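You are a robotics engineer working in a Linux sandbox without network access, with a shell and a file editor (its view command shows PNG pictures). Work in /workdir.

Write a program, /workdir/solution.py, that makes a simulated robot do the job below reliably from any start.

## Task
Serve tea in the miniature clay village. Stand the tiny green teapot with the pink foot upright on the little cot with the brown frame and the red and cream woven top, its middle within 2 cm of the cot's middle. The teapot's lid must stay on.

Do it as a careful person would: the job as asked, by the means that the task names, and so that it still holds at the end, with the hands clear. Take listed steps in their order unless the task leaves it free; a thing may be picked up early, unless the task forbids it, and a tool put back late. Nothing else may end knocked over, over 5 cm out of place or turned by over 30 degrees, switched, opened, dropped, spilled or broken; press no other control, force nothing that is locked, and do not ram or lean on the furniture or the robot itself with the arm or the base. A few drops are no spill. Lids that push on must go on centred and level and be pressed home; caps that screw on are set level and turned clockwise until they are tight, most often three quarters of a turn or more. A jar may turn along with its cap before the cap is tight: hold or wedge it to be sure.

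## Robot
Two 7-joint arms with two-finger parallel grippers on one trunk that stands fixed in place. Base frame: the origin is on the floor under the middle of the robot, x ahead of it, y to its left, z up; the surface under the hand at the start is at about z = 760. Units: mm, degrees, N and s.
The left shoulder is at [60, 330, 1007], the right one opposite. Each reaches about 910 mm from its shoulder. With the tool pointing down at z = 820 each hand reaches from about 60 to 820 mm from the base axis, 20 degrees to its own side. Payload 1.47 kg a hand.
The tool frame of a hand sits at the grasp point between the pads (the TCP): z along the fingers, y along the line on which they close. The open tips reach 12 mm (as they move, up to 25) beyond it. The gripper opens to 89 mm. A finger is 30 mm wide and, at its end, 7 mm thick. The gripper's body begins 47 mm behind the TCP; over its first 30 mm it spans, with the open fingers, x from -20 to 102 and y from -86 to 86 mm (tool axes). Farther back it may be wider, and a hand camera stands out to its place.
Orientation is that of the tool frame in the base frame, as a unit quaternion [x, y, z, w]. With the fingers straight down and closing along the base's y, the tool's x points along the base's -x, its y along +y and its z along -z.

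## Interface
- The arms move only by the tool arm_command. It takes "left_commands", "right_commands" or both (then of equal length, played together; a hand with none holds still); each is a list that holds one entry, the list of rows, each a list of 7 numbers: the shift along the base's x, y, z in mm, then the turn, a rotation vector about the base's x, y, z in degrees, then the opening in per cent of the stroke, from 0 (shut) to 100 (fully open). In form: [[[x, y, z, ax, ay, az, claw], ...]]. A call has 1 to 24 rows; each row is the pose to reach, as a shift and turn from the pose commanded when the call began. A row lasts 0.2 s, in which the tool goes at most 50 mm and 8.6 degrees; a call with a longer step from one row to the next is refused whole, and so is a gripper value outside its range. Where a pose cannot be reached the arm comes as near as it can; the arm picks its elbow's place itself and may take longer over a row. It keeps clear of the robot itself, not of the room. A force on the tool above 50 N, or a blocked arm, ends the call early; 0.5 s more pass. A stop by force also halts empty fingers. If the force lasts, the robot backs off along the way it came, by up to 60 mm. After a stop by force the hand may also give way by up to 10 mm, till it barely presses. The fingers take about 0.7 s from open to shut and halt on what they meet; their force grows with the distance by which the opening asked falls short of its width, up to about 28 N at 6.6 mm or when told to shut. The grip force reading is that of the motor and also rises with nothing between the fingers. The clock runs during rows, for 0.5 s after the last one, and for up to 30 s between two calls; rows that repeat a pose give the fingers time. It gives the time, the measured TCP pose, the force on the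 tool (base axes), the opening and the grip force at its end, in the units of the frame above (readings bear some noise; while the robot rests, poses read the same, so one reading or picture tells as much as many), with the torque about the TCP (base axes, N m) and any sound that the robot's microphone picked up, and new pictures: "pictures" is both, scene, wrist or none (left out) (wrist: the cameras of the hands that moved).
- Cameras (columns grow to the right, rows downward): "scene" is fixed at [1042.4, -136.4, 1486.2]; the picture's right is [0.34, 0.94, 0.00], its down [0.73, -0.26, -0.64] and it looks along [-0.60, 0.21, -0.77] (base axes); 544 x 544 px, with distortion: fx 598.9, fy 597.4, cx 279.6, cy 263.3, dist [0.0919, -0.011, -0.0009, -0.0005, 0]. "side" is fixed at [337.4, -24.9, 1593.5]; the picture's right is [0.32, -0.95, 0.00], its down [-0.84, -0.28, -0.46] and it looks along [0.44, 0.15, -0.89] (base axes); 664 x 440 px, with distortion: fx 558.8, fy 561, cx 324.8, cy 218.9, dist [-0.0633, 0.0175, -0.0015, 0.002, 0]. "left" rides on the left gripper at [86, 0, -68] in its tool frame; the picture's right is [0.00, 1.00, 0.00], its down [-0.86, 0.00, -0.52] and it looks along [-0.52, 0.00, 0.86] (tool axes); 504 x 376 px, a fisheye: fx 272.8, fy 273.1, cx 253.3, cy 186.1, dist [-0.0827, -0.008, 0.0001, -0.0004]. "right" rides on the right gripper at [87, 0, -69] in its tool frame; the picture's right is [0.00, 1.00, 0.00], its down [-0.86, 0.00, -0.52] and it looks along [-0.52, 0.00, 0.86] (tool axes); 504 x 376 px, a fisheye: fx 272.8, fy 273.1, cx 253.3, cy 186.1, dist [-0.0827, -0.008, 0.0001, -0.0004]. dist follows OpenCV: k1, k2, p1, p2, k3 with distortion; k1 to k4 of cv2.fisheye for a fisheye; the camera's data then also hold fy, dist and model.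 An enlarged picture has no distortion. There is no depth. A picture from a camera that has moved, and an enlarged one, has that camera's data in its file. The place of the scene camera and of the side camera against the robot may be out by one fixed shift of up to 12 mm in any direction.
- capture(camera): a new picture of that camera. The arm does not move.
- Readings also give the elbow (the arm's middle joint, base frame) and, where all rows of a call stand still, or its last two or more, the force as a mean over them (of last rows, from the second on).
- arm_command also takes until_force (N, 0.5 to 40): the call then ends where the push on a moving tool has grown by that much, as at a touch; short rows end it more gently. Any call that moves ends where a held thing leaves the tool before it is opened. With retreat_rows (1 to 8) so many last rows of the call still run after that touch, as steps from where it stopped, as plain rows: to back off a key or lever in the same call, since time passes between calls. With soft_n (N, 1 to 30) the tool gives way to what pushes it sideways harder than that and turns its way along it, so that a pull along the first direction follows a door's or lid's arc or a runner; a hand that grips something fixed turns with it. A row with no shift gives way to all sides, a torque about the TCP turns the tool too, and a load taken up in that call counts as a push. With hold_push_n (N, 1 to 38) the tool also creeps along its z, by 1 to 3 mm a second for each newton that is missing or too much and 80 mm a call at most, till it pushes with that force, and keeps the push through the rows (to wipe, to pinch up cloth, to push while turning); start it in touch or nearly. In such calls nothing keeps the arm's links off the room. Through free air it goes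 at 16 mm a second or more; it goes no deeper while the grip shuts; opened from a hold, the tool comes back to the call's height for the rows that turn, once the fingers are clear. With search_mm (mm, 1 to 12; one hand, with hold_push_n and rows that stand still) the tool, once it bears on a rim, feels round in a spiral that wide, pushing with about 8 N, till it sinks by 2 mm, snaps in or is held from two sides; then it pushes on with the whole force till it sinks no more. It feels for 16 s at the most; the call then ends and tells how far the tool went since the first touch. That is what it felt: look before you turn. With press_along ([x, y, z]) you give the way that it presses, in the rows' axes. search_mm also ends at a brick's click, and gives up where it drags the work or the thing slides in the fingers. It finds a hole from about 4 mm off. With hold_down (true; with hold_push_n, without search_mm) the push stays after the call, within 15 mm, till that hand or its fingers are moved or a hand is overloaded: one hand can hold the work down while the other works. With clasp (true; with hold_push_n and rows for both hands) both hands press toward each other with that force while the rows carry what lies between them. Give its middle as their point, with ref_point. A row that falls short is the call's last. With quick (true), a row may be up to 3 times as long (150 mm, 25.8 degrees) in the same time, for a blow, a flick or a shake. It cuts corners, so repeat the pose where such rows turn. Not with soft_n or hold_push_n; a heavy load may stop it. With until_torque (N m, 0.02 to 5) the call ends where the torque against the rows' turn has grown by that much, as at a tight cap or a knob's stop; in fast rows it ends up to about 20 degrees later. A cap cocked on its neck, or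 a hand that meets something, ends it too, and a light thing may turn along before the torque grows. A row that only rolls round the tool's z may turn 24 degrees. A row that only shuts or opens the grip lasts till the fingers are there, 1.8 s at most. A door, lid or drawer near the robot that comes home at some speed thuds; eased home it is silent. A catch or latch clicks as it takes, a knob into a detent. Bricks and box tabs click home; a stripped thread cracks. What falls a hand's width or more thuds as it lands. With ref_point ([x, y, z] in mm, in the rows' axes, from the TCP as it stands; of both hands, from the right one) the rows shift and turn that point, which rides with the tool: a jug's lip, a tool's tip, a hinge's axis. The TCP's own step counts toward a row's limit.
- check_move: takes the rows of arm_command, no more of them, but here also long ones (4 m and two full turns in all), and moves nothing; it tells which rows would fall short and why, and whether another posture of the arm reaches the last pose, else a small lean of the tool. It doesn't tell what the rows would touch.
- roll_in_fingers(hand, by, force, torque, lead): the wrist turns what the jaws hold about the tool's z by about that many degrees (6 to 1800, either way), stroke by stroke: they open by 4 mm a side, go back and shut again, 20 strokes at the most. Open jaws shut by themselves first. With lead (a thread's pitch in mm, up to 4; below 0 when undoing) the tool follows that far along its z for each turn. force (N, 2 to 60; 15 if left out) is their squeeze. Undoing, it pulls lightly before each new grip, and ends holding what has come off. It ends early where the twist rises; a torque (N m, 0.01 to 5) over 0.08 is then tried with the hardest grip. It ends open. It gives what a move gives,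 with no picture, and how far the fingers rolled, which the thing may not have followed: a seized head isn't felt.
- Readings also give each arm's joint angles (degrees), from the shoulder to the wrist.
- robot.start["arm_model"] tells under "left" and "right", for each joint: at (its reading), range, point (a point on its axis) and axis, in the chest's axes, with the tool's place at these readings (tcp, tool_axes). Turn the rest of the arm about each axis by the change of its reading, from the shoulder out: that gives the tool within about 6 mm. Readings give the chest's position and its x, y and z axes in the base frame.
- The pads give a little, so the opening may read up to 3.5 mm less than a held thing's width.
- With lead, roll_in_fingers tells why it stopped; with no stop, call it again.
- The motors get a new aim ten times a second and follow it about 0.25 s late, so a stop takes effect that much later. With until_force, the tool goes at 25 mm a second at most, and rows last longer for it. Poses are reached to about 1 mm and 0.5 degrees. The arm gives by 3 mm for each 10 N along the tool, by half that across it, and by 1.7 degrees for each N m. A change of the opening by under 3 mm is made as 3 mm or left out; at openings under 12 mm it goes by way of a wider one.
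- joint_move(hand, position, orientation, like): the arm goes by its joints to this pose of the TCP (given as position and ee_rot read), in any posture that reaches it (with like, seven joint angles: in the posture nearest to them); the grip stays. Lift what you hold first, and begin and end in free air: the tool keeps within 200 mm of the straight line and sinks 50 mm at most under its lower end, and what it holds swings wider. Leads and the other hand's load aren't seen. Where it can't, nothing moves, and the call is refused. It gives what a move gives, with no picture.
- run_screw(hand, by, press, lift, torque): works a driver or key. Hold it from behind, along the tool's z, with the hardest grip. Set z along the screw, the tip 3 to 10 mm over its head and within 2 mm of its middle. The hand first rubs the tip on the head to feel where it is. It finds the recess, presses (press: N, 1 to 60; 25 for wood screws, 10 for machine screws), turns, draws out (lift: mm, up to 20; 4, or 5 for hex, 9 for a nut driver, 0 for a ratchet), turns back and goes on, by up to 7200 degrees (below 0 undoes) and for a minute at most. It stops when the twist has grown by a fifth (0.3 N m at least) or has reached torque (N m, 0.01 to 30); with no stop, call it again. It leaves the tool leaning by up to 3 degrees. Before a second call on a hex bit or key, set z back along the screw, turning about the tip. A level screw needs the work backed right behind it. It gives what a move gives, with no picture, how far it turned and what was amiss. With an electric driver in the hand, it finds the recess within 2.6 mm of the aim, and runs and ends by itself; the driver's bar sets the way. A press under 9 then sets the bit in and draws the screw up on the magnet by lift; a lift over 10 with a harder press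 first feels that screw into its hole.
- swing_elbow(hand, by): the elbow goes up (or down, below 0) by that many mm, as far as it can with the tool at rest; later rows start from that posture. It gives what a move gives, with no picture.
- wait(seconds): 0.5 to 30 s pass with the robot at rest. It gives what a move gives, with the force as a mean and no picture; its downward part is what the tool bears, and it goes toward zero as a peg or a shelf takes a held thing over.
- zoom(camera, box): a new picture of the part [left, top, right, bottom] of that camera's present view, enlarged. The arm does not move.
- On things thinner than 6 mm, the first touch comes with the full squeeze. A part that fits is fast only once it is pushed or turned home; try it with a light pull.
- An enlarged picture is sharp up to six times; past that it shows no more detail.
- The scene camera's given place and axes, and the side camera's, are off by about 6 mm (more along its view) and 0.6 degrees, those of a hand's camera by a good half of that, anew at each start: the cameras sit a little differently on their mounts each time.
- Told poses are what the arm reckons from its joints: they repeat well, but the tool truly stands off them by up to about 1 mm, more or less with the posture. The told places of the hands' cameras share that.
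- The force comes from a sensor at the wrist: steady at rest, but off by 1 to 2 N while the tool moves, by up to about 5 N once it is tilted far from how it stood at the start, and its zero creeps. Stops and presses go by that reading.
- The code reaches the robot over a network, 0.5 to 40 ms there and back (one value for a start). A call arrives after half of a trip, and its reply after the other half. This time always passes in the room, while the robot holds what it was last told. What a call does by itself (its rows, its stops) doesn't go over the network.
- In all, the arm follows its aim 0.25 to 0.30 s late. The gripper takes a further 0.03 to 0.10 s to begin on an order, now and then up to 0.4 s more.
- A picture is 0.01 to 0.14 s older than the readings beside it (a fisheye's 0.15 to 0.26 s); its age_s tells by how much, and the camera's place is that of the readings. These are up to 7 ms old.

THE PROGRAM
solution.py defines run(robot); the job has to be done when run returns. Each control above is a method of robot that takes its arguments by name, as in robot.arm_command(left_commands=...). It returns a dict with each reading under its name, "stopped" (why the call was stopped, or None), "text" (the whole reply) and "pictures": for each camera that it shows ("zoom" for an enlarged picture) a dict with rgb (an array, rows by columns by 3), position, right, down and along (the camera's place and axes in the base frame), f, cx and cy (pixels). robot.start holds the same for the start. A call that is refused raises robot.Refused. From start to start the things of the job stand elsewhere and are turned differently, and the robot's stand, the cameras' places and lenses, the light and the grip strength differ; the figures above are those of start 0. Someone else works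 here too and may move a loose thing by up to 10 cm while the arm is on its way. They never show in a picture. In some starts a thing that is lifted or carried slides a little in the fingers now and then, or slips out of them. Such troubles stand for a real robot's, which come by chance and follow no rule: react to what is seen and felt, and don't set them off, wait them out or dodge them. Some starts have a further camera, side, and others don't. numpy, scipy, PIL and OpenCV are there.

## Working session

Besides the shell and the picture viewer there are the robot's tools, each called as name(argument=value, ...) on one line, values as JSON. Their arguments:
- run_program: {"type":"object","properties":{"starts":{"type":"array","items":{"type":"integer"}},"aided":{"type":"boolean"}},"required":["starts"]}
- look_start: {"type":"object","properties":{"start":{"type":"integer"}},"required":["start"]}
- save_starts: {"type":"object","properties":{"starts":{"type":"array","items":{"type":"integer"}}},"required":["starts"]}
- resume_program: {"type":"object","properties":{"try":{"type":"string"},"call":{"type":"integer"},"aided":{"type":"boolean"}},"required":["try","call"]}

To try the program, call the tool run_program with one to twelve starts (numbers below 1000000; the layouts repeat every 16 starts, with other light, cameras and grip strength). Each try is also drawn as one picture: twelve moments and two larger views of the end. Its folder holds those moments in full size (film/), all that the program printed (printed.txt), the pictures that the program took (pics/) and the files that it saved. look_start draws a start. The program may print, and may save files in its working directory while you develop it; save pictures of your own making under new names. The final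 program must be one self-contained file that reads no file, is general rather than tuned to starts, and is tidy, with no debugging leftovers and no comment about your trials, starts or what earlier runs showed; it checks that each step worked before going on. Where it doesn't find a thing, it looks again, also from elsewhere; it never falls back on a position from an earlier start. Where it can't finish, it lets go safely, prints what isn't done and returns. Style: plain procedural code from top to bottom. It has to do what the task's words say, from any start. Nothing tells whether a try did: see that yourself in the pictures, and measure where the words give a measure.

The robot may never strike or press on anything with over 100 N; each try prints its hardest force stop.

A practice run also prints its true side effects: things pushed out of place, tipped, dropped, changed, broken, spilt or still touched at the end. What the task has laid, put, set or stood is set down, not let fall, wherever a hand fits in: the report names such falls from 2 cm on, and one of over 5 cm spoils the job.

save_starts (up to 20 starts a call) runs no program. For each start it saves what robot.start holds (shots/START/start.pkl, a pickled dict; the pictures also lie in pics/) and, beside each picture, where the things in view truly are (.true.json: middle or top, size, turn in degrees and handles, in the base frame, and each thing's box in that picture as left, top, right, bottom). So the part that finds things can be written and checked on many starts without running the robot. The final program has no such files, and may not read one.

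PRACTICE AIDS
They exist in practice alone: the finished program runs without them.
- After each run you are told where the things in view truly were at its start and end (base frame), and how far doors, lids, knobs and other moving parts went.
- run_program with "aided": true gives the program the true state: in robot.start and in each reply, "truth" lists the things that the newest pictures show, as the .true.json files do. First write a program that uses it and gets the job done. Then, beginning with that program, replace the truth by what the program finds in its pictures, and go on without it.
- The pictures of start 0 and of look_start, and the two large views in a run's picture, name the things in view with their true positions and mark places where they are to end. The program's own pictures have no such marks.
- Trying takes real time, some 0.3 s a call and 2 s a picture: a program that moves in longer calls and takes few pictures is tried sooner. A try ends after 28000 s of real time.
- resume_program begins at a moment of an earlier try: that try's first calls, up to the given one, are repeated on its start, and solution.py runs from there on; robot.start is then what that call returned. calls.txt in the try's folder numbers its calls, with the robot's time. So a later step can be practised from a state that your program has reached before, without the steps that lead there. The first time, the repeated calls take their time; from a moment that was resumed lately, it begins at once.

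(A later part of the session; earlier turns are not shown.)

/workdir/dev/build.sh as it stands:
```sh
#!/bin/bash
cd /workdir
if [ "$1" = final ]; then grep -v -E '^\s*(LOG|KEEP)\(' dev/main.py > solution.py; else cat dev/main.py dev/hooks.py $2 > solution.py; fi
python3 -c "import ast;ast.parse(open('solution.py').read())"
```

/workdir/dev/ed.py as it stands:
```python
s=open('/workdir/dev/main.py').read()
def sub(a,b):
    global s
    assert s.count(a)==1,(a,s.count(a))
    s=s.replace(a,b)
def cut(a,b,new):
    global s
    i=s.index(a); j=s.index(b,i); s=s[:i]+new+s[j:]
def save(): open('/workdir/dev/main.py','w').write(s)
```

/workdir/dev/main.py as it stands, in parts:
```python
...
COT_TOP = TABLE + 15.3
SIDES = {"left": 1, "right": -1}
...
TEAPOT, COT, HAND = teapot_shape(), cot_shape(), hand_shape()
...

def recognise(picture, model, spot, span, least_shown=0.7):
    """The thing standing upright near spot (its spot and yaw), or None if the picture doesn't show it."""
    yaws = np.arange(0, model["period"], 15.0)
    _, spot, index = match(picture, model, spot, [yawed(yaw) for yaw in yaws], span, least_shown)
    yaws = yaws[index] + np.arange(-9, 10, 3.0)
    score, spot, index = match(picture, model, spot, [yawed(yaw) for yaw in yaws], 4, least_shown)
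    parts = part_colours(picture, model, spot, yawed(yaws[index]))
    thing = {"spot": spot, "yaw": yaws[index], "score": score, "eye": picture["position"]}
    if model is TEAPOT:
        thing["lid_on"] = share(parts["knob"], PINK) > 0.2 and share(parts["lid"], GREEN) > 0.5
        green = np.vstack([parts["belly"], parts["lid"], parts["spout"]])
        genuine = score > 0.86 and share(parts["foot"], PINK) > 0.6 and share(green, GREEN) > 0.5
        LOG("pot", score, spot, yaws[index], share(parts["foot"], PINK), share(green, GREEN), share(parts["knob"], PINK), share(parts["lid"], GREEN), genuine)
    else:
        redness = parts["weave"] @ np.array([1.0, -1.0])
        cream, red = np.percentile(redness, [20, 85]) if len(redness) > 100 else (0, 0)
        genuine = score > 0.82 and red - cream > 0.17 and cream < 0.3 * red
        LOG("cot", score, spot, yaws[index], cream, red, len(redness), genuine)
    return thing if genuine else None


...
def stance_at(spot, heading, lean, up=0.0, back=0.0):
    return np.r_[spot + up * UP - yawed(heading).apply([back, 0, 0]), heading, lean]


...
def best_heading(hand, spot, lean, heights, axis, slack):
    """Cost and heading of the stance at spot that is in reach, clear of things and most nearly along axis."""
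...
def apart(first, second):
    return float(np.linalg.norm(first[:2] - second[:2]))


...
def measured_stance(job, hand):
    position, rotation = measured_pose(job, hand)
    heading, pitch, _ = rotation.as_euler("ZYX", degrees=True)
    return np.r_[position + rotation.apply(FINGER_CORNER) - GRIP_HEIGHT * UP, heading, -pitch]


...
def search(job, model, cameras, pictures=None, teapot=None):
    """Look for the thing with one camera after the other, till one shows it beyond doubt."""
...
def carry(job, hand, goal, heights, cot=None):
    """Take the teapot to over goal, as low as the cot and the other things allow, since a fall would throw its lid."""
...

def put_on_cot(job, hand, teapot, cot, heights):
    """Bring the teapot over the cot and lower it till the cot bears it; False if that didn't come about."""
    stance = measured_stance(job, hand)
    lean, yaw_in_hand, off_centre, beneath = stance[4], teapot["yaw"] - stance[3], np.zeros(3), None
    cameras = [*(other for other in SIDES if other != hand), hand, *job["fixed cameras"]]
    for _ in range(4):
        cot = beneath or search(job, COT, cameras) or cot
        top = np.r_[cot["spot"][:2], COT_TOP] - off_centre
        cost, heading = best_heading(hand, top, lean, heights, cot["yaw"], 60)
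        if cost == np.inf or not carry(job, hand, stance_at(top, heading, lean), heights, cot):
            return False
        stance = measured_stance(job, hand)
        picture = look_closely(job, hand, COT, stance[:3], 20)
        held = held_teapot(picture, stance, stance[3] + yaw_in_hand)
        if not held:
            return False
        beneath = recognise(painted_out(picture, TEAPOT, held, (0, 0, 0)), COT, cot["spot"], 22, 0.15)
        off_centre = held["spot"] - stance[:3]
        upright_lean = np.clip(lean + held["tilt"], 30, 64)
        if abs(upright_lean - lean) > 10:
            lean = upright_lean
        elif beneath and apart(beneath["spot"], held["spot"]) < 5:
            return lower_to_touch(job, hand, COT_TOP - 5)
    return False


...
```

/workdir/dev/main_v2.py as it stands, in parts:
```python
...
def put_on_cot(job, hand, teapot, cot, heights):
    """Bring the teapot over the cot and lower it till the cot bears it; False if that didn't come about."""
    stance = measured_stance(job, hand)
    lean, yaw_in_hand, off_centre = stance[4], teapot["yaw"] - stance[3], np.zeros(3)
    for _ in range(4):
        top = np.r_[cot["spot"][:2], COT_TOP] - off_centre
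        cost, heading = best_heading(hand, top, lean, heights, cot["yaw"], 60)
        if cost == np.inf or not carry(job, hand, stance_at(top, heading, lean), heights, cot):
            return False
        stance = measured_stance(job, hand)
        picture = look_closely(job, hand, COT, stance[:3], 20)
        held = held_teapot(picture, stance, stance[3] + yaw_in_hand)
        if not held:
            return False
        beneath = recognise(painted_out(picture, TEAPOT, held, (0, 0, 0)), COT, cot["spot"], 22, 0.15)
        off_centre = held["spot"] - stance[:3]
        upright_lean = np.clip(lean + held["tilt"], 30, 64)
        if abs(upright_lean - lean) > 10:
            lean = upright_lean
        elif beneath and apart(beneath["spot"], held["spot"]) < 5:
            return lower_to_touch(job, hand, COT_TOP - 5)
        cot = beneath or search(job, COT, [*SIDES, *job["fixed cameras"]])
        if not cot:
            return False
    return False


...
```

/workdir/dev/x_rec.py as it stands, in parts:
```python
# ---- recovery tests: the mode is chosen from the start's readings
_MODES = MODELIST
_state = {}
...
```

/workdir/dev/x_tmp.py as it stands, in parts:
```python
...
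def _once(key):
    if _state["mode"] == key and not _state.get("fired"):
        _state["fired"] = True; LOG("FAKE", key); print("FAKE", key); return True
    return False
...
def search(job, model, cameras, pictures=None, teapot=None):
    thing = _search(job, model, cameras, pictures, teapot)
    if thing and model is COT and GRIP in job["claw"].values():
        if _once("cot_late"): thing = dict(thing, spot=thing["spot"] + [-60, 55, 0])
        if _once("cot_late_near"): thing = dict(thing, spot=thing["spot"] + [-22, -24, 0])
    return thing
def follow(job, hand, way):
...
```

```bash
cd /workdir && for s in 12 1 11; do echo "=== $s"; sed -n '/FAKE/,$p' runs/021_start$s/log.txt | grep -v -E 'capture|shift' | sed -E 's/ J \[.*elb [0-9]+//' | cut -c1-150 | head -75; done
```

```text
=== 12
FAKE cot_late
carry [8, 8, 8, 8, 8, 8, 8, 8, 8, 8, 8, 8, 8, 8, 12, 24, 28, 28, 28, 25, 23, 23, 23, 23]
#39 arm_command left 49.90 [752.9,-67.3,767.8,-74.8,44.0] w 18.00 F [-0.4, 0.1, -0.6]  
#40 arm_command left 55.20 [571.0,135.3,783.4,-66.0,44.0] w 18.00 F [-0.2, 0.0, -0.2]  
#42 zoom left 
held 0.92 [0.4,0.0,0.0] 347.78 0.00
cot 0.90 [595.8,124.7,760.0] 141.00 -0.02 0.27 1045 True
carry [28, 28, 28, 28, 28, 28, 28, 28, 28, 28, 28, 26, 25, 24, 23, 23, 23, 23, 23, 23, 23, 23, 23, 23]
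#43 arm_command left 57.00 [570.9,135.1,787.9,-65.5,44.0] w 18.00 F [0.0, 0.0, -0.4]  
#44 arm_command left 62.30 [595.2,125.8,783.1,-21.4,43.9] w 18.00 F [0.0, 0.0, -0.4]  
#46 zoom left 
held 0.92 [0.4,0.8,0.0] 347.78 0.00
cot 0.92 [601.1,109.8,760.0] 54.00 -0.02 0.28 834 True
carry [28, 28, 28, 28, 28, 28, 27, 26, 25, 24, 24, 23, 23, 23, 23, 23, 23, 23, 23, 23, 23, 23, 23, 23]
#47 arm_command left 64.20 [595.4,125.9,787.8,-21.4,43.9] w 18.00 F [-0.1, 0.1, -0.4]  
#48 arm_command left 69.50 [600.9,108.8,783.3,22.8,44.2] w 18.00 F [0.0, -0.2, -0.4]  
#50 zoom left 
held 0.91 [-0.0,1.2,0.0] 357.78 0.00
cot 0.87 [602.5,108.7,760.0] 54.00 -0.02 0.24 416 True
#51 arm_command left 72.70 [600.6,108.8,775.9,22.8,44.2] w 18.00 F [0.2, -0.1, 0.4]  stopped in row 11 (left hand): the force on the tool changed by a
#52 arm_command left 73.90 [600.4,108.8,775.7,22.7,44.2] w 18.00 F [0.2, 0.0, -0.2]  stopped in row 3 (left hand): the force on the tool changed by as
#53 arm_command left 76.20 [600.3,108.6,775.6,23.0,44.1] w 37.50 F [0.0, -0.2, -0.2]  
#54 arm_command left 78.40 [600.7,108.6,821.3,23.1,44.1] w 37.50 F [0.1, -0.2, -0.4]  
#55 arm_command left 80.20 [559.4,91.5,884.7,23.2,44.2] w 37.50 F [0.2, -0.3, -0.4]  
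#57 zoom left 
pot 0.92 [598.7,109.1,775.3] 18.00 0.86 0.88 0.76 0.89 True
cot 0.92 [600.7,108.6,760.0] 54.00 -0.03 0.36 1257 True
served 2.01
=== 1
FAKE cot_late_near
carry [8, 8, 8, 8, 8, 8, 8, 8, 8, 16, 28, 28, 28, 27, 23, 23, 23, 23]
#39 arm_command left 49.40 [803.5,-15.8,767.5,-69.9,47.9] w 18.20 F [0.0, -0.6, 1.6]  
#40 arm_command left 53.60 [657.1,-130.3,783.6,-70.6,47.5] w 18.20 F [0.0, -0.5, 1.7]  
#42 zoom left 
held 0.92 [0.4,0.0,0.0] 342.91 0.00
cot 0.74 [676.9,-111.0,760.0] 66.00 -0.04 0.24 455 False
#44 zoom right 
cot 0.84 [866.2,358.7,760.0] 84.00 0.17 0.18 1049 False
#45 zoom right 
cot 0.77 [760.1,-316.1,760.0] 0.00 -0.02 0.07 1943 False
#46 zoom right 
cot 0.80 [872.1,-540.7,760.0] 90.00 0.00 0.01 1445 False
#48 zoom left 
cot 0.75 [758.6,-310.6,760.0] -3.00 -0.02 0.21 1411 False
#49 zoom left 
cot 0.75 [438.0,-209.0,760.0] 3.00 -0.01 -0.01 1278 False
#50 zoom left 
cot 0.75 [757.1,-240.0,760.0] 0.00 -0.02 0.08 1708 False
#52 zoom scene 
cot 0.88 [688.8,-114.8,760.0] 93.00 -0.05 0.40 1752 True
#53 zoom scene 
cot 0.81 [842.5,-137.9,760.0] -6.00 0.01 0.29 2034 False
#54 zoom scene 
cot 0.71 [771.5,-298.6,760.0] 3.00 -0.03 0.05 1810 False
#56 zoom side 
cot 0.87 [862.9,380.4,760.0] 99.00 0.18 0.19 1917 False
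#57 zoom side 
cot 0.80 [846.4,-118.2,760.0] -6.00 0.02 0.17 2153 False
#58 zoom side 
cot 0.78 [745.9,-309.6,760.0] 0.00 -0.02 0.04 2201 False
carry [23, 23, 23]
#59 arm_command left 62.70 [656.9,-129.6,783.1,-70.2,48.0] w 18.20 F [0.1, -0.6, 1.8]  
#61 zoom left 
held 0.92 [0.4,0.4,0.0] 342.91 0.00
cot 0.80 [676.4,-107.8,760.0] 84.00 -0.04 0.29 398 False
#63 zoom right 
cot 0.84 [865.9,357.7,760.0] 84.00 0.17 0.18 1051 False
#64 zoom right 
cot 0.77 [760.5,-316.5,760.0] 0.00 -0.02 0.06 1943 False
#65 zoom right 
cot 0.79 [872.1,-542.8,760.0] 90.00 0.00 0.01 1440 False
#67 zoom left 
cot 0.75 [758.6,-310.6,760.0] -3.00 -0.02 0.20 1395 False
#68 zoom left 
cot 0.75 [440.0,-205.5,760.0] 3.00 -0.01 -0.01 1281 False
#69 zoom left 
cot 0.75 [757.4,-240.3,760.0] -3.00 -0.02 0.08 1700 False
#71 zoom scene 
cot 0.80 [842.7,-138.0,760.0] -6.00 0.01 0.29 2029 False
#72 zoom scene 
cot 0.88 [688.8,-115.2,760.0] 93.00 -0.05 0.40 1748 True
#73 zoom scene 
cot 0.71 [771.5,-298.6,760.0] 3.00 -0.03 0.05 1810 False
#75 zoom side 
cot 0.87 [863.3,380.5,760.0] 99.00 0.18 0.19 1917 False
#76 zoom side 
cot 0.80 [846.4,-118.2,760.0] -6.00 0.02 0.17 2151 False
#77 zoom side 
cot 0.78 [745.9,-309.6,760.0] 0.00 -0.02 0.04 2201 False
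carry [23, 23, 23]
#78 arm_command left 71.40 [656.9,-130.2,782.9,-70.9,48.0] w 18.20 F [-0.1, -0.6, 1.9]  
#80 zoom left 
held 0.90 [0.4,0.4,0.0] 342.91 0.00
cot 0.73 [677.5,-110.2,760.0] 63.00 -0.03 0.22 517 False
#82 zoom right 
cot 0.84 [866.2,358.7,760.0] 84.00 0.17 0.18 1049 False
#83 zoom right 
cot 0.77 [760.0,-316.0,760.0] 0.00 -0.02 0.07 1943 False
#84 zoom right 
cot 0.80 [872.1,-544.9,760.0] 93.00 0.00 0.01 1436 False
#86 zoom left 
cot 0.75 [758.9,-310.5,760.0] 0.00 -0.02 0.19 1400 False
#87 zoom left 
cot 0.74 [442.9,-208.9,760.0] 3.00 -0.01 -0.01 1294 False
=== 11
FAKE cot_late_near
carry [8, 8, 8, 8, 8, 8, 8, 8, 8, 8, 8, 8, 8, 8, 15, 27, 28, 28, 28, 25, 23, 23, 23, 23]
#42 arm_command left 49.50 [804.0,35.3,768.1,-66.4,43.9] w 18.00 F [-0.7, 0.4, -0.8]  
#43 arm_command left 54.80 [551.3,74.2,783.1,-72.4,43.9] w 18.00 F [0.0, 0.3, -0.4]  
#45 zoom left 
held 0.91 [0.4,0.4,0.0] 339.37 0.00
cot 0.67 [560.7,80.1,760.0] 21.00 -0.00 0.19 283 False
#47 zoom right 
cot 0.84 [869.9,410.0,760.0] 81.00 0.17 0.17 983 False
#48 zoom right 
cot 0.84 [871.1,410.3,760.0] 81.00 0.17 0.17 982 False
#49 zoom right 
cot 0.79 [922.4,13.1,760.0] 60.00 0.16 0.18 1296 False
#51 zoom left 
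cot 0.76 [796.1,-88.6,760.0] 150.00 0.01 0.12 932 False
#52 zoom left 
cot 0.71 [859.9,-99.6,760.0] 126.00 0.01 0.10 903 False
#53 zoom left 
cot 0.69 [440.8,-254.1,760.0] 66.00 -0.03 -0.02 954 False
#55 zoom scene 
cot 0.90 [564.9,87.8,760.0] 90.00 -0.04 0.42 1764 True
carry [28, 23, 23, 23]
#56 arm_command left 60.90 [551.4,74.4,787.8,-72.4,43.9] w 18.00 F [-0.4, 0.0, -0.5]  
#57 arm_command left 62.20 [564.0,88.6,783.9,-70.7,43.8] w 18.00 F [-0.6, 0.7, -0.4]  
#59 zoom left 
held 0.91 [0.8,0.4,0.0] 339.37 0.00
cot 0.80 [571.7,100.3,760.0] 90.00 -0.04 0.23 230 False
#61 zoom right 
cot 0.84 [871.0,411.4,760.0] 81.00 0.16 0.17 982 False
#62 zoom right 
cot 0.84 [870.6,410.6,760.0] 81.00 0.16 0.17 984 False
#63 zoom right 
cot 0.81 [790.7,-345.7,760.0] 93.00 -0.02 0.10 1836 False
#65 zoom left 
cot 0.74 [797.8,-89.1,760.0] 153.00 0.00 0.12 837 False
#66 zoom left 
cot 0.73 [866.3,-100.0,760.0] 135.00 0.01 0.12 896 False
#67 zoom left 
cot 0.68 [444.5,-244.3,760.0] 72.00 -0.03 -0.02 949 False
#69 zoom scene 
cot 0.81 [831.0,-81.5,760.0] -3.00 0.02 0.31 1770 False
#70 zoom scene 
cot 0.78 [750.8,-273.8,760.0] 0.00 -0.02 0.03 1962 False
#71 zoom scene 
cot 0.85 [564.3,87.8,760.0] 90.00 -0.04 0.46 1282 True
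#73 zoom side 
cot 0.88 [860.8,415.9,760.0] 102.00 0.17 0.18 2133 False
#74 zoom side 
cot 0.79 [845.0,-81.4,760.0] -6.00 0.02 0.16 2152 False
#75 zoom side 
cot 0.82 [779.3,-344.6,760.0] 90.00 -0.01 0.10 2115 False
carry [23, 23, 23]
#76 arm_command left 70.70 [564.0,88.3,782.7,-70.7,43.7] w 18.00 F [-0.5, 0.7, -0.4]  
#78 zoom left 
held 0.90 [0.8,0.4,0.0] 339.37 0.00
cot 0.81 [572.4,100.7,760.0] 90.00 -0.04 0.24 226 False
#80 zoom right 
cot 0.84 [869.9,410.0,760.0] 81.00 0.16 0.17 983 False
#81 zoom right 
cot 0.84 [870.6,410.6,760.0] 81.00 0.16 0.17 984 False
#82 zoom right 
cot 0.79 [923.5,13.9,760.0] 63.00 0.16 0.18 1281 False
#84 zoom left 
cot 0.72 [867.1,-100.7,760.0] 135.00 0.00 0.11 909 False
#85 zoom left 
cot 0.74 [796.6,-88.2,760.0] 153.00 0.00 0.12 808 False
#86 zoom left 
cot 0.68 [440.7,-242.9,760.0] 63.00 -0.03 -0.02 937 False
#88 zoom scene 
cot 0.81 [830.8,-81.4,760.0] -3.00 0.02 0.31 1788 False
#89 zoom scene 
cot 0.78 [750.8,-273.8,760.0] 0.00 -0.02 0.03 1962 False
#90 zoom scene 
cot 0.85 [564.3,87.8,760.0] 90.00 -0.04 0.46 1261 True
#92 zoom side 
```

View /workdir/runs/021_start12/film.png

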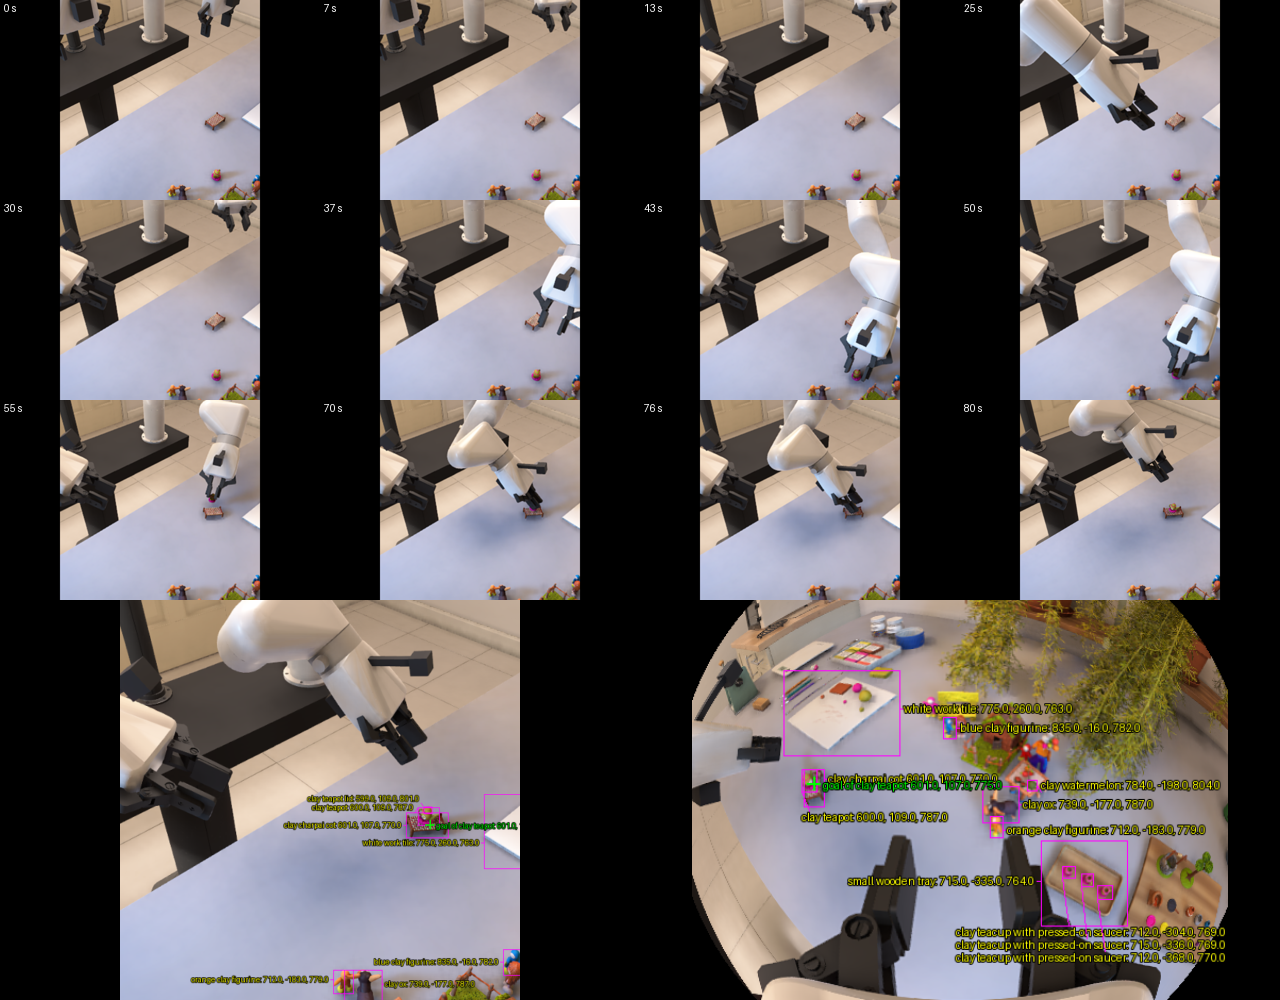

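```bash
cd /workdir && for d in runs/01[7-9]_start* runs/02[01]_start*; do [ -f $d/log.txt ] && grep -A1 '^held' $d/log.txt | grep '^cot' | sed "s|^|$(basename $d) |"; done | sort -k3 -n | cut -c1-110 | awk 'NR<=40 || NR%6==0'
```

```text
021_start3 cot 0.35 [654.7,69.5,760.0] 147.00 -0.00 0.01 1680 False
021_start2 cot 0.46 [653.5,-53.2,760.0] 150.00 -0.00 0.01 1537 False
021_start11 cot 0.67 [560.7,80.1,760.0] 21.00 -0.00 0.19 283 False
021_start1 cot 0.70 [666.0,-126.1,760.0] 18.00 -0.01 0.25 307 False
021_start1 cot 0.73 [677.5,-110.2,760.0] 63.00 -0.03 0.22 517 False
021_start1 cot 0.74 [676.9,-111.0,760.0] 66.00 -0.04 0.24 455 False
021_start1 cot 0.80 [676.4,-107.8,760.0] 84.00 -0.04 0.29 398 False
021_start11 cot 0.80 [571.7,100.3,760.0] 90.00 -0.04 0.23 230 False
021_start11 cot 0.81 [572.4,100.7,760.0] 90.00 -0.04 0.24 226 False
021_start11 cot 0.83 [573.4,100.2,760.0] 90.00 -0.04 0.25 219 True
021_start12 cot 0.87 [602.5,108.7,760.0] 54.00 -0.02 0.24 416 True
020_start44 cot 0.88 [629.8,80.5,760.0] 90.00 -0.03 0.25 429 True
021_start1 cot 0.88 [681.6,-107.1,760.0] 87.00 -0.03 0.29 428 True
021_start8 cot 0.88 [672.6,282.4,760.0] 81.00 -0.02 0.29 496 True
020_start41 cot 0.89 [630.6,-115.7,760.0] 90.00 -0.03 0.21 540 True
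020_start43 cot 0.89 [572.6,101.1,760.0] 90.00 -0.03 0.22 504 True
021_start10 cot 0.89 [731.3,143.7,760.0] 90.00 -0.03 0.24 596 True
021_start4 cot 0.89 [680.0,-7.6,760.0] 90.00 -0.03 0.27 436 True
021_start11 cot 0.90 [573.3,100.4,760.0] 90.00 -0.03 0.22 454 True
021_start12 cot 0.90 [595.8,124.7,760.0] 141.00 -0.02 0.27 1045 True
021_start2 cot 0.90 [679.8,-91.3,760.0] 90.00 -0.03 0.29 460 True
021_start3 cot 0.90 [680.5,22.6,760.0] 90.00 -0.03 0.27 515 True
021_start5 cot 0.90 [679.9,19.3,760.0] 90.00 -0.03 0.28 517 True
020_start35 cot 0.91 [680.4,22.1,760.0] 90.00 -0.02 0.25 552 True
020_start36 cot 0.91 [680.7,-7.8,760.0] 90.00 -0.03 0.26 464 True
020_start74 cot 0.91 [732.2,143.6,760.0] 90.00 -0.02 0.27 634 True
020_start90 cot 0.91 [732.1,143.4,760.0] 90.00 -0.02 0.27 626 True
021_start3 cot 0.91 [680.5,22.6,760.0] 90.00 -0.02 0.26 514 True
021_start7 cot 0.91 [494.3,51.4,760.0] 87.00 -0.03 0.24 177 True
020_start106 cot 0.92 [731.8,143.8,760.0] 90.00 -0.02 0.28 575 True
020_start37 cot 0.92 [681.5,20.7,760.0] 90.00 -0.02 0.27 497 True
020_start38 cot 0.92 [681.4,293.8,760.0] 87.00 -0.02 0.22 267 True
020_start39 cot 0.92 [490.5,50.1,760.0] 93.00 -0.03 0.23 419 True
020_start40 cot 0.92 [682.3,285.2,760.0] 87.00 -0.02 0.25 266 True
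020_start41 cot 0.92 [630.3,-114.9,760.0] 90.00 -0.03 0.19 568 True
021_start12 cot 0.92 [601.1,109.8,760.0] 54.00 -0.02 0.28 834 True
021_start7 cot 0.92 [492.7,61.0,760.0] 3.00 -0.02 0.32 493 True
021_start7 cot 0.92 [493.0,50.2,760.0] 90.00 -0.02 0.27 465 True
020_start37 cot 0.93 [681.5,20.7,760.0] 90.00 -0.02 0.24 514 True
021_start0 cot 0.93 [682.2,160.7,760.0] 87.00 -0.02 0.28 338 True
021_start8 cot 0.93 [680.7,283.9,760.0] 90.00 -0.02 0.22 436 True
```

```bash
cd /workdir && for s in 0 7 5 10 4 6 2 3 12 1 8 11; do echo "== $s: $(awk '/w 1[5-9]\.|w 2[0-6]\./{f=1} f&&/^carry/{exit} f&&/zoom|^cot/{printf "%s; ", $0}' runs/021_start$s/log.txt | sed -E 's/#[0-9]+ zoom //g' | cut -c1-400)"; done
```

```text
== 0: right ; cot 0.95 [681.5,160.3,760.0] 90.00 -0.04 0.22 1462 True; 
== 7: right ; cot 0.92 [497.3,49.1,760.0] 90.00 -0.05 0.27 1772 True; 
== 5: right ; cot 0.95 [682.7,18.5,760.0] 90.00 -0.05 0.32 1741 True; 
== 10: left ; cot 0.97 [729.8,141.7,760.0] 90.00 -0.04 0.35 1956 True; 
== 4: right ; cot 0.95 [680.9,-9.8,760.0] 90.00 -0.05 0.31 1795 True; 
== 6: right ; cot 0.95 [682.3,293.6,760.0] 90.00 -0.03 0.17 1223 True; 
== 2: right ; cot 0.95 [680.8,-91.4,760.0] 90.00 -0.05 0.33 1963 True; 
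== 3: right ; cot 0.95 [681.5,29.2,760.0] 90.00 -0.05 0.30 1712 True; 
== 12: right ; cot 0.94 [630.2,80.2,760.0] 90.00 -0.04 0.29 1660 True; 
== 1: right ; cot 0.95 [679.2,-106.1,760.0] 90.00 -0.06 0.36 1980 True; 
== 8: right ; cot 0.95 [680.8,282.3,760.0] 90.00 -0.03 0.18 1244 True; 
== 11: right ; cot 0.94 [572.7,98.4,760.0] 90.00 -0.05 0.29 1638 True; 
```

```bash
cd /workdir && sed -n '/FAKE/,$p' runs/021_start7/log.txt | grep -v -E 'capture|shift|joint_move' | sed -E 's/ J \[.*elb [0-9]+//' | cut -c1-130; ls runs/021_start7/pics | tail -20
```

```text
FAKE pot_far
served 252.38
plan 1.34 left -68.23 44 0.00 81.91
#23 arm_command left 35.00 [728.5,81.2,879.8,-67.9,43.8] w 37.50 F [0.0, 0.0, -0.3]  
#25 zoom left 
pot 0.04 [736.6,67.4,760.0] 87.00 0.00 0.00 0.00 0.00 False
#26 arm_command left 37.10 [728.5,81.4,879.9,-67.9,43.8] w 37.50 F [0.0, 0.0, -0.3]  
#27 arm_command left 39.30 [728.4,81.8,925.1,-67.9,43.8] w 37.50 F [-0.1, -0.2, -0.3]  
#28 arm_command left 41.80 [559.7,230.1,984.7,-35.2,65.9] w 37.50 F [0.0, -0.5, 0.0]  
#33 zoom left 
pot 0.97 [802.5,-10.2,760.0] 276.00 0.95 0.86 0.77 0.91 True
#34 zoom left 
cot 0.94 [495.6,52.8,760.0] 90.00 -0.04 0.32 2012 True
served 313.25
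plan 1.25 left -69.62 48 0.00 19.87
#49 arm_command left 67.70 [785.6,37.2,879.4,-70.1,47.8] w 37.50 F [0.1, -0.3, -0.3]  
#51 zoom left 
pot 0.95 [804.1,-13.6,760.0] 273.00 0.87 0.85 0.87 0.88 True
#52 arm_command left 69.80 [798.7,0.6,802.2,-69.6,48.0] w 37.50 F [0.0, -0.1, -0.4]  
#54 zoom left 
pot 0.95 [803.7,-14.6,760.0] 273.00 0.85 0.85 0.81 0.89 True
#55 arm_command left 71.60 [803.6,-14.5,788.0,-69.6,48.0] w 37.50 F [0.1, -0.1, -0.3]  
#57 zoom left 
pot 0.96 [803.9,-15.3,760.0] 273.00 0.87 0.88 0.85 0.91 True
#58 arm_command left 73.90 [803.8,-15.5,760.5,-69.6,48.0] w 37.50 F [0.1, -0.1, -0.2]  
#60 zoom left 
pot 0.94 [803.9,-15.3,760.0] 273.00 0.89 0.85 0.68 0.86 True
#61 arm_command left 75.30 [803.6,-15.6,759.5,-69.6,48.0] w 37.50 F [0.2, 0.0, -0.4]  
#62 arm_command left 78.10 [804.1,-15.4,759.6,-69.5,48.2] w 17.90 F [-0.2, -0.2, -0.6]  
#64 zoom right 
cot 0.92 [497.3,49.1,760.0] 90.00 -0.05 0.27 1772 True
carry [8, 8, 8, 8, 8, 8, 8, 8, 8, 8, 8, 8, 8, 8, 8, 16, 28, 28, 28, 27, 23, 23, 23, 23]
#65 arm_command left 80.90 [804.0,-15.3,767.9,-69.7,48.1] w 17.90 F [0.1, -0.2, -0.8]  
#66 arm_command left 86.20 [497.4,48.9,783.9,-71.4,48.4] w 17.90 F [0.3, -0.5, -0.3]  
#68 zoom left 
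held 0.90 [0.4,0.4,0.0] 342.53 0.00
cot 0.92 [492.7,61.0,760.0] 3.00 -0.02 0.32 493 True
carry [27, 27, 26, 26, 26, 25, 24, 24, 23, 23, 23, 23, 23, 23, 23, 23, 23, 23, 23, 23, 23, 23, 23, 23]
#69 arm_command left 87.90 [497.3,48.8,786.9,-71.3,48.1] w 17.90 F [0.1, -0.6, -0.3]  
#70 arm_command left 93.20 [492.3,61.5,783.1,-14.1,48.4] w 17.90 F [-0.1, -0.4, 0.0]  
#72 zoom left 
held 0.89 [1.2,-0.0,0.0] 342.53 0.00
cot 0.91 [494.3,51.4,760.0] 87.00 -0.03 0.24 177 True
carry [25, 24, 24, 24, 24, 23, 23, 23, 23, 23, 23, 23, 23, 23, 23, 23, 23, 23, 23, 23, 23, 23, 23, 23]
#73 arm_command left 94.90 [492.1,61.4,785.1,-14.1,48.3] w 17.90 F [-0.1, -0.3, -0.2]  
#74 arm_command left 100.20 [493.1,51.7,782.9,-74.5,48.2] w 17.90 F [-0.3, -0.2, -0.4]  
#76 zoom left 
held 0.90 [0.4,0.8,0.0] 342.53 0.00
cot 0.92 [493.0,50.2,760.0] 90.00 -0.02 0.27 465 True
#77 arm_command left 103.40 [493.3,51.9,775.0,-74.5,48.2] w 17.90 F [-0.3, 0.0, 0.1]  stopped in row 11 (left hand): the force on 
#78 arm_command left 104.40 [493.4,51.9,775.0,-74.5,48.2] w 17.90 F [0.0, 0.2, 0.1]  stopped in row 3 (left hand): the force on th
#79 arm_command left 106.60 [493.3,51.9,774.9,-74.5,48.2] w 36.70 F [-0.2, 0.0, -0.3]  
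#80 arm_command left 108.70 [493.1,51.6,820.5,-74.5,48.2] w 37.20 F [-0.2, -0.4, -0.5]  
#81 arm_command left 110.50 [481.0,95.2,884.7,-74.6,48.2] w 36.70 F [0.0, -0.7, -0.4]  
#83 zoom left 
pot 0.93 [494.6,53.7,775.3] 267.00 0.89 0.86 0.85 0.87 True
cot 0.94 [493.1,51.6,760.0] 90.00 -0.04 0.37 1237 True
served 2.58
075_right.json
075_right.png
076_zoom.json
076_zoom.png
081_left.json
081_left.png
082_zoom.json
082_zoom.png
086_left.json
086_left.png
087_zoom.json
087_zoom.png
091_left.json
091_left.png
092_zoom.json
092_zoom.png
099_left.json
099_left.png
100_zoom.json
100_zoom.png
```

```bash
cd /workdir/dev && cp main_v2.py main.py && python3 - <<'EOF'
from ed import *
sub('''def recognise(picture, model, spot, span, least_shown=0.7):
    """The thing standing upright near spot (its spot and yaw), or None if the picture doesn't show it."""
    yaws = np.arange(0, model["period"], 15.0)
''','''def recognise(picture, model, spot, span, least_shown=0.7, known_yaw=None):
    """The thing standing upright near spot (its spot and yaw), or None if the picture doesn't show it."""
    yaws = np.arange(0, model["period"], 15.0) if known_yaw is None else [known_yaw]
''')
sub('genuine = score > 0.82 and red','genuine = score > 0.75 and red')
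sub('''def put_on_cot(job, hand, teapot, cot, heights):
''','''def find_cot(job, hand):
    """Look for the cot while this hand holds the teapot, first with the camera of the other."""
    return search(job, COT, [*(other for other in SIDES if other != hand), hand, *job["fixed cameras"]])


def approach(job, hand, cot, heights):
    """Carry the teapot to beside the cot in short legs, looking before each; the cot as last seen, or None."""
    for _ in range(12):
        seen = find_cot(job, hand)
        cot = seen or cot
        stance = measured_stance(job, hand)
        distance = apart(stance, cot["spot"])
        if distance < 100:
            return cot
        _, heading = best_heading(hand, cot["spot"], stance[4], heights, cot["yaw"], 60)
        leg = (stance_at(cot["spot"], heading, stance[4]) - stance) * min(60, distance - 80) / distance
        if not carry(job, hand, stance + leg, heights, seen):
            break
    return None


def put_on_cot(job, hand, teapot, cot, heights):
''')
sub('''    for _ in range(4):
        top = np.r_[cot["spot"][:2], COT_TOP] - off_centre
''','''    cot = approach(job, hand, cot, heights)
    for _ in range(4):
        if not cot:
            return False
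        top = np.r_[cot["spot"][:2], COT_TOP] - off_centre
''')
sub('''COT, cot["spot"], 22, 0.15)''','''COT, cot["spot"], 22, 0.15, cot["yaw"])''')
sub('''        cot = beneath or search(job, COT, [*SIDES, *job["fixed cameras"]])
        if not cot:
            return False
    return False
''','''        cot = beneath or find_cot(job, hand)
    return False
''')
save()
EOF
python3 - <<'EOF'
s=open('x_rec.py').read()
s=s.replace('''        if _once("cot_late"): thing = dict(thing, spot=thing["spot"] + [-60, 55, 0])
        if _once("cot_late_near"): thing = dict(thing, spot=thing["spot"] + [-22, -24, 0])
''','''        if _once("cot_late"): thing = dict(thing, spot=thing["spot"] + [-60, 55, 0])
''')
s+='''
_approach = approach
def approach(job, hand, cot, heights):
    cot = _approach(job, hand, cot, heights)
    if cot and _once("cot_late_near"): cot = dict(cot, spot=cot["spot"] + [-22, -24, 0])
    return cot
'''
open('x_rec.py','w').write(s)
EOF
sed 's/MODELIST/["off_centre","tilt_fwd","tilt_back","cot_late","cot_late_near"]/' x_rec.py > x_tmp.py && ./build.sh dev dev/x_tmp.py
```

```text
(no output)
```

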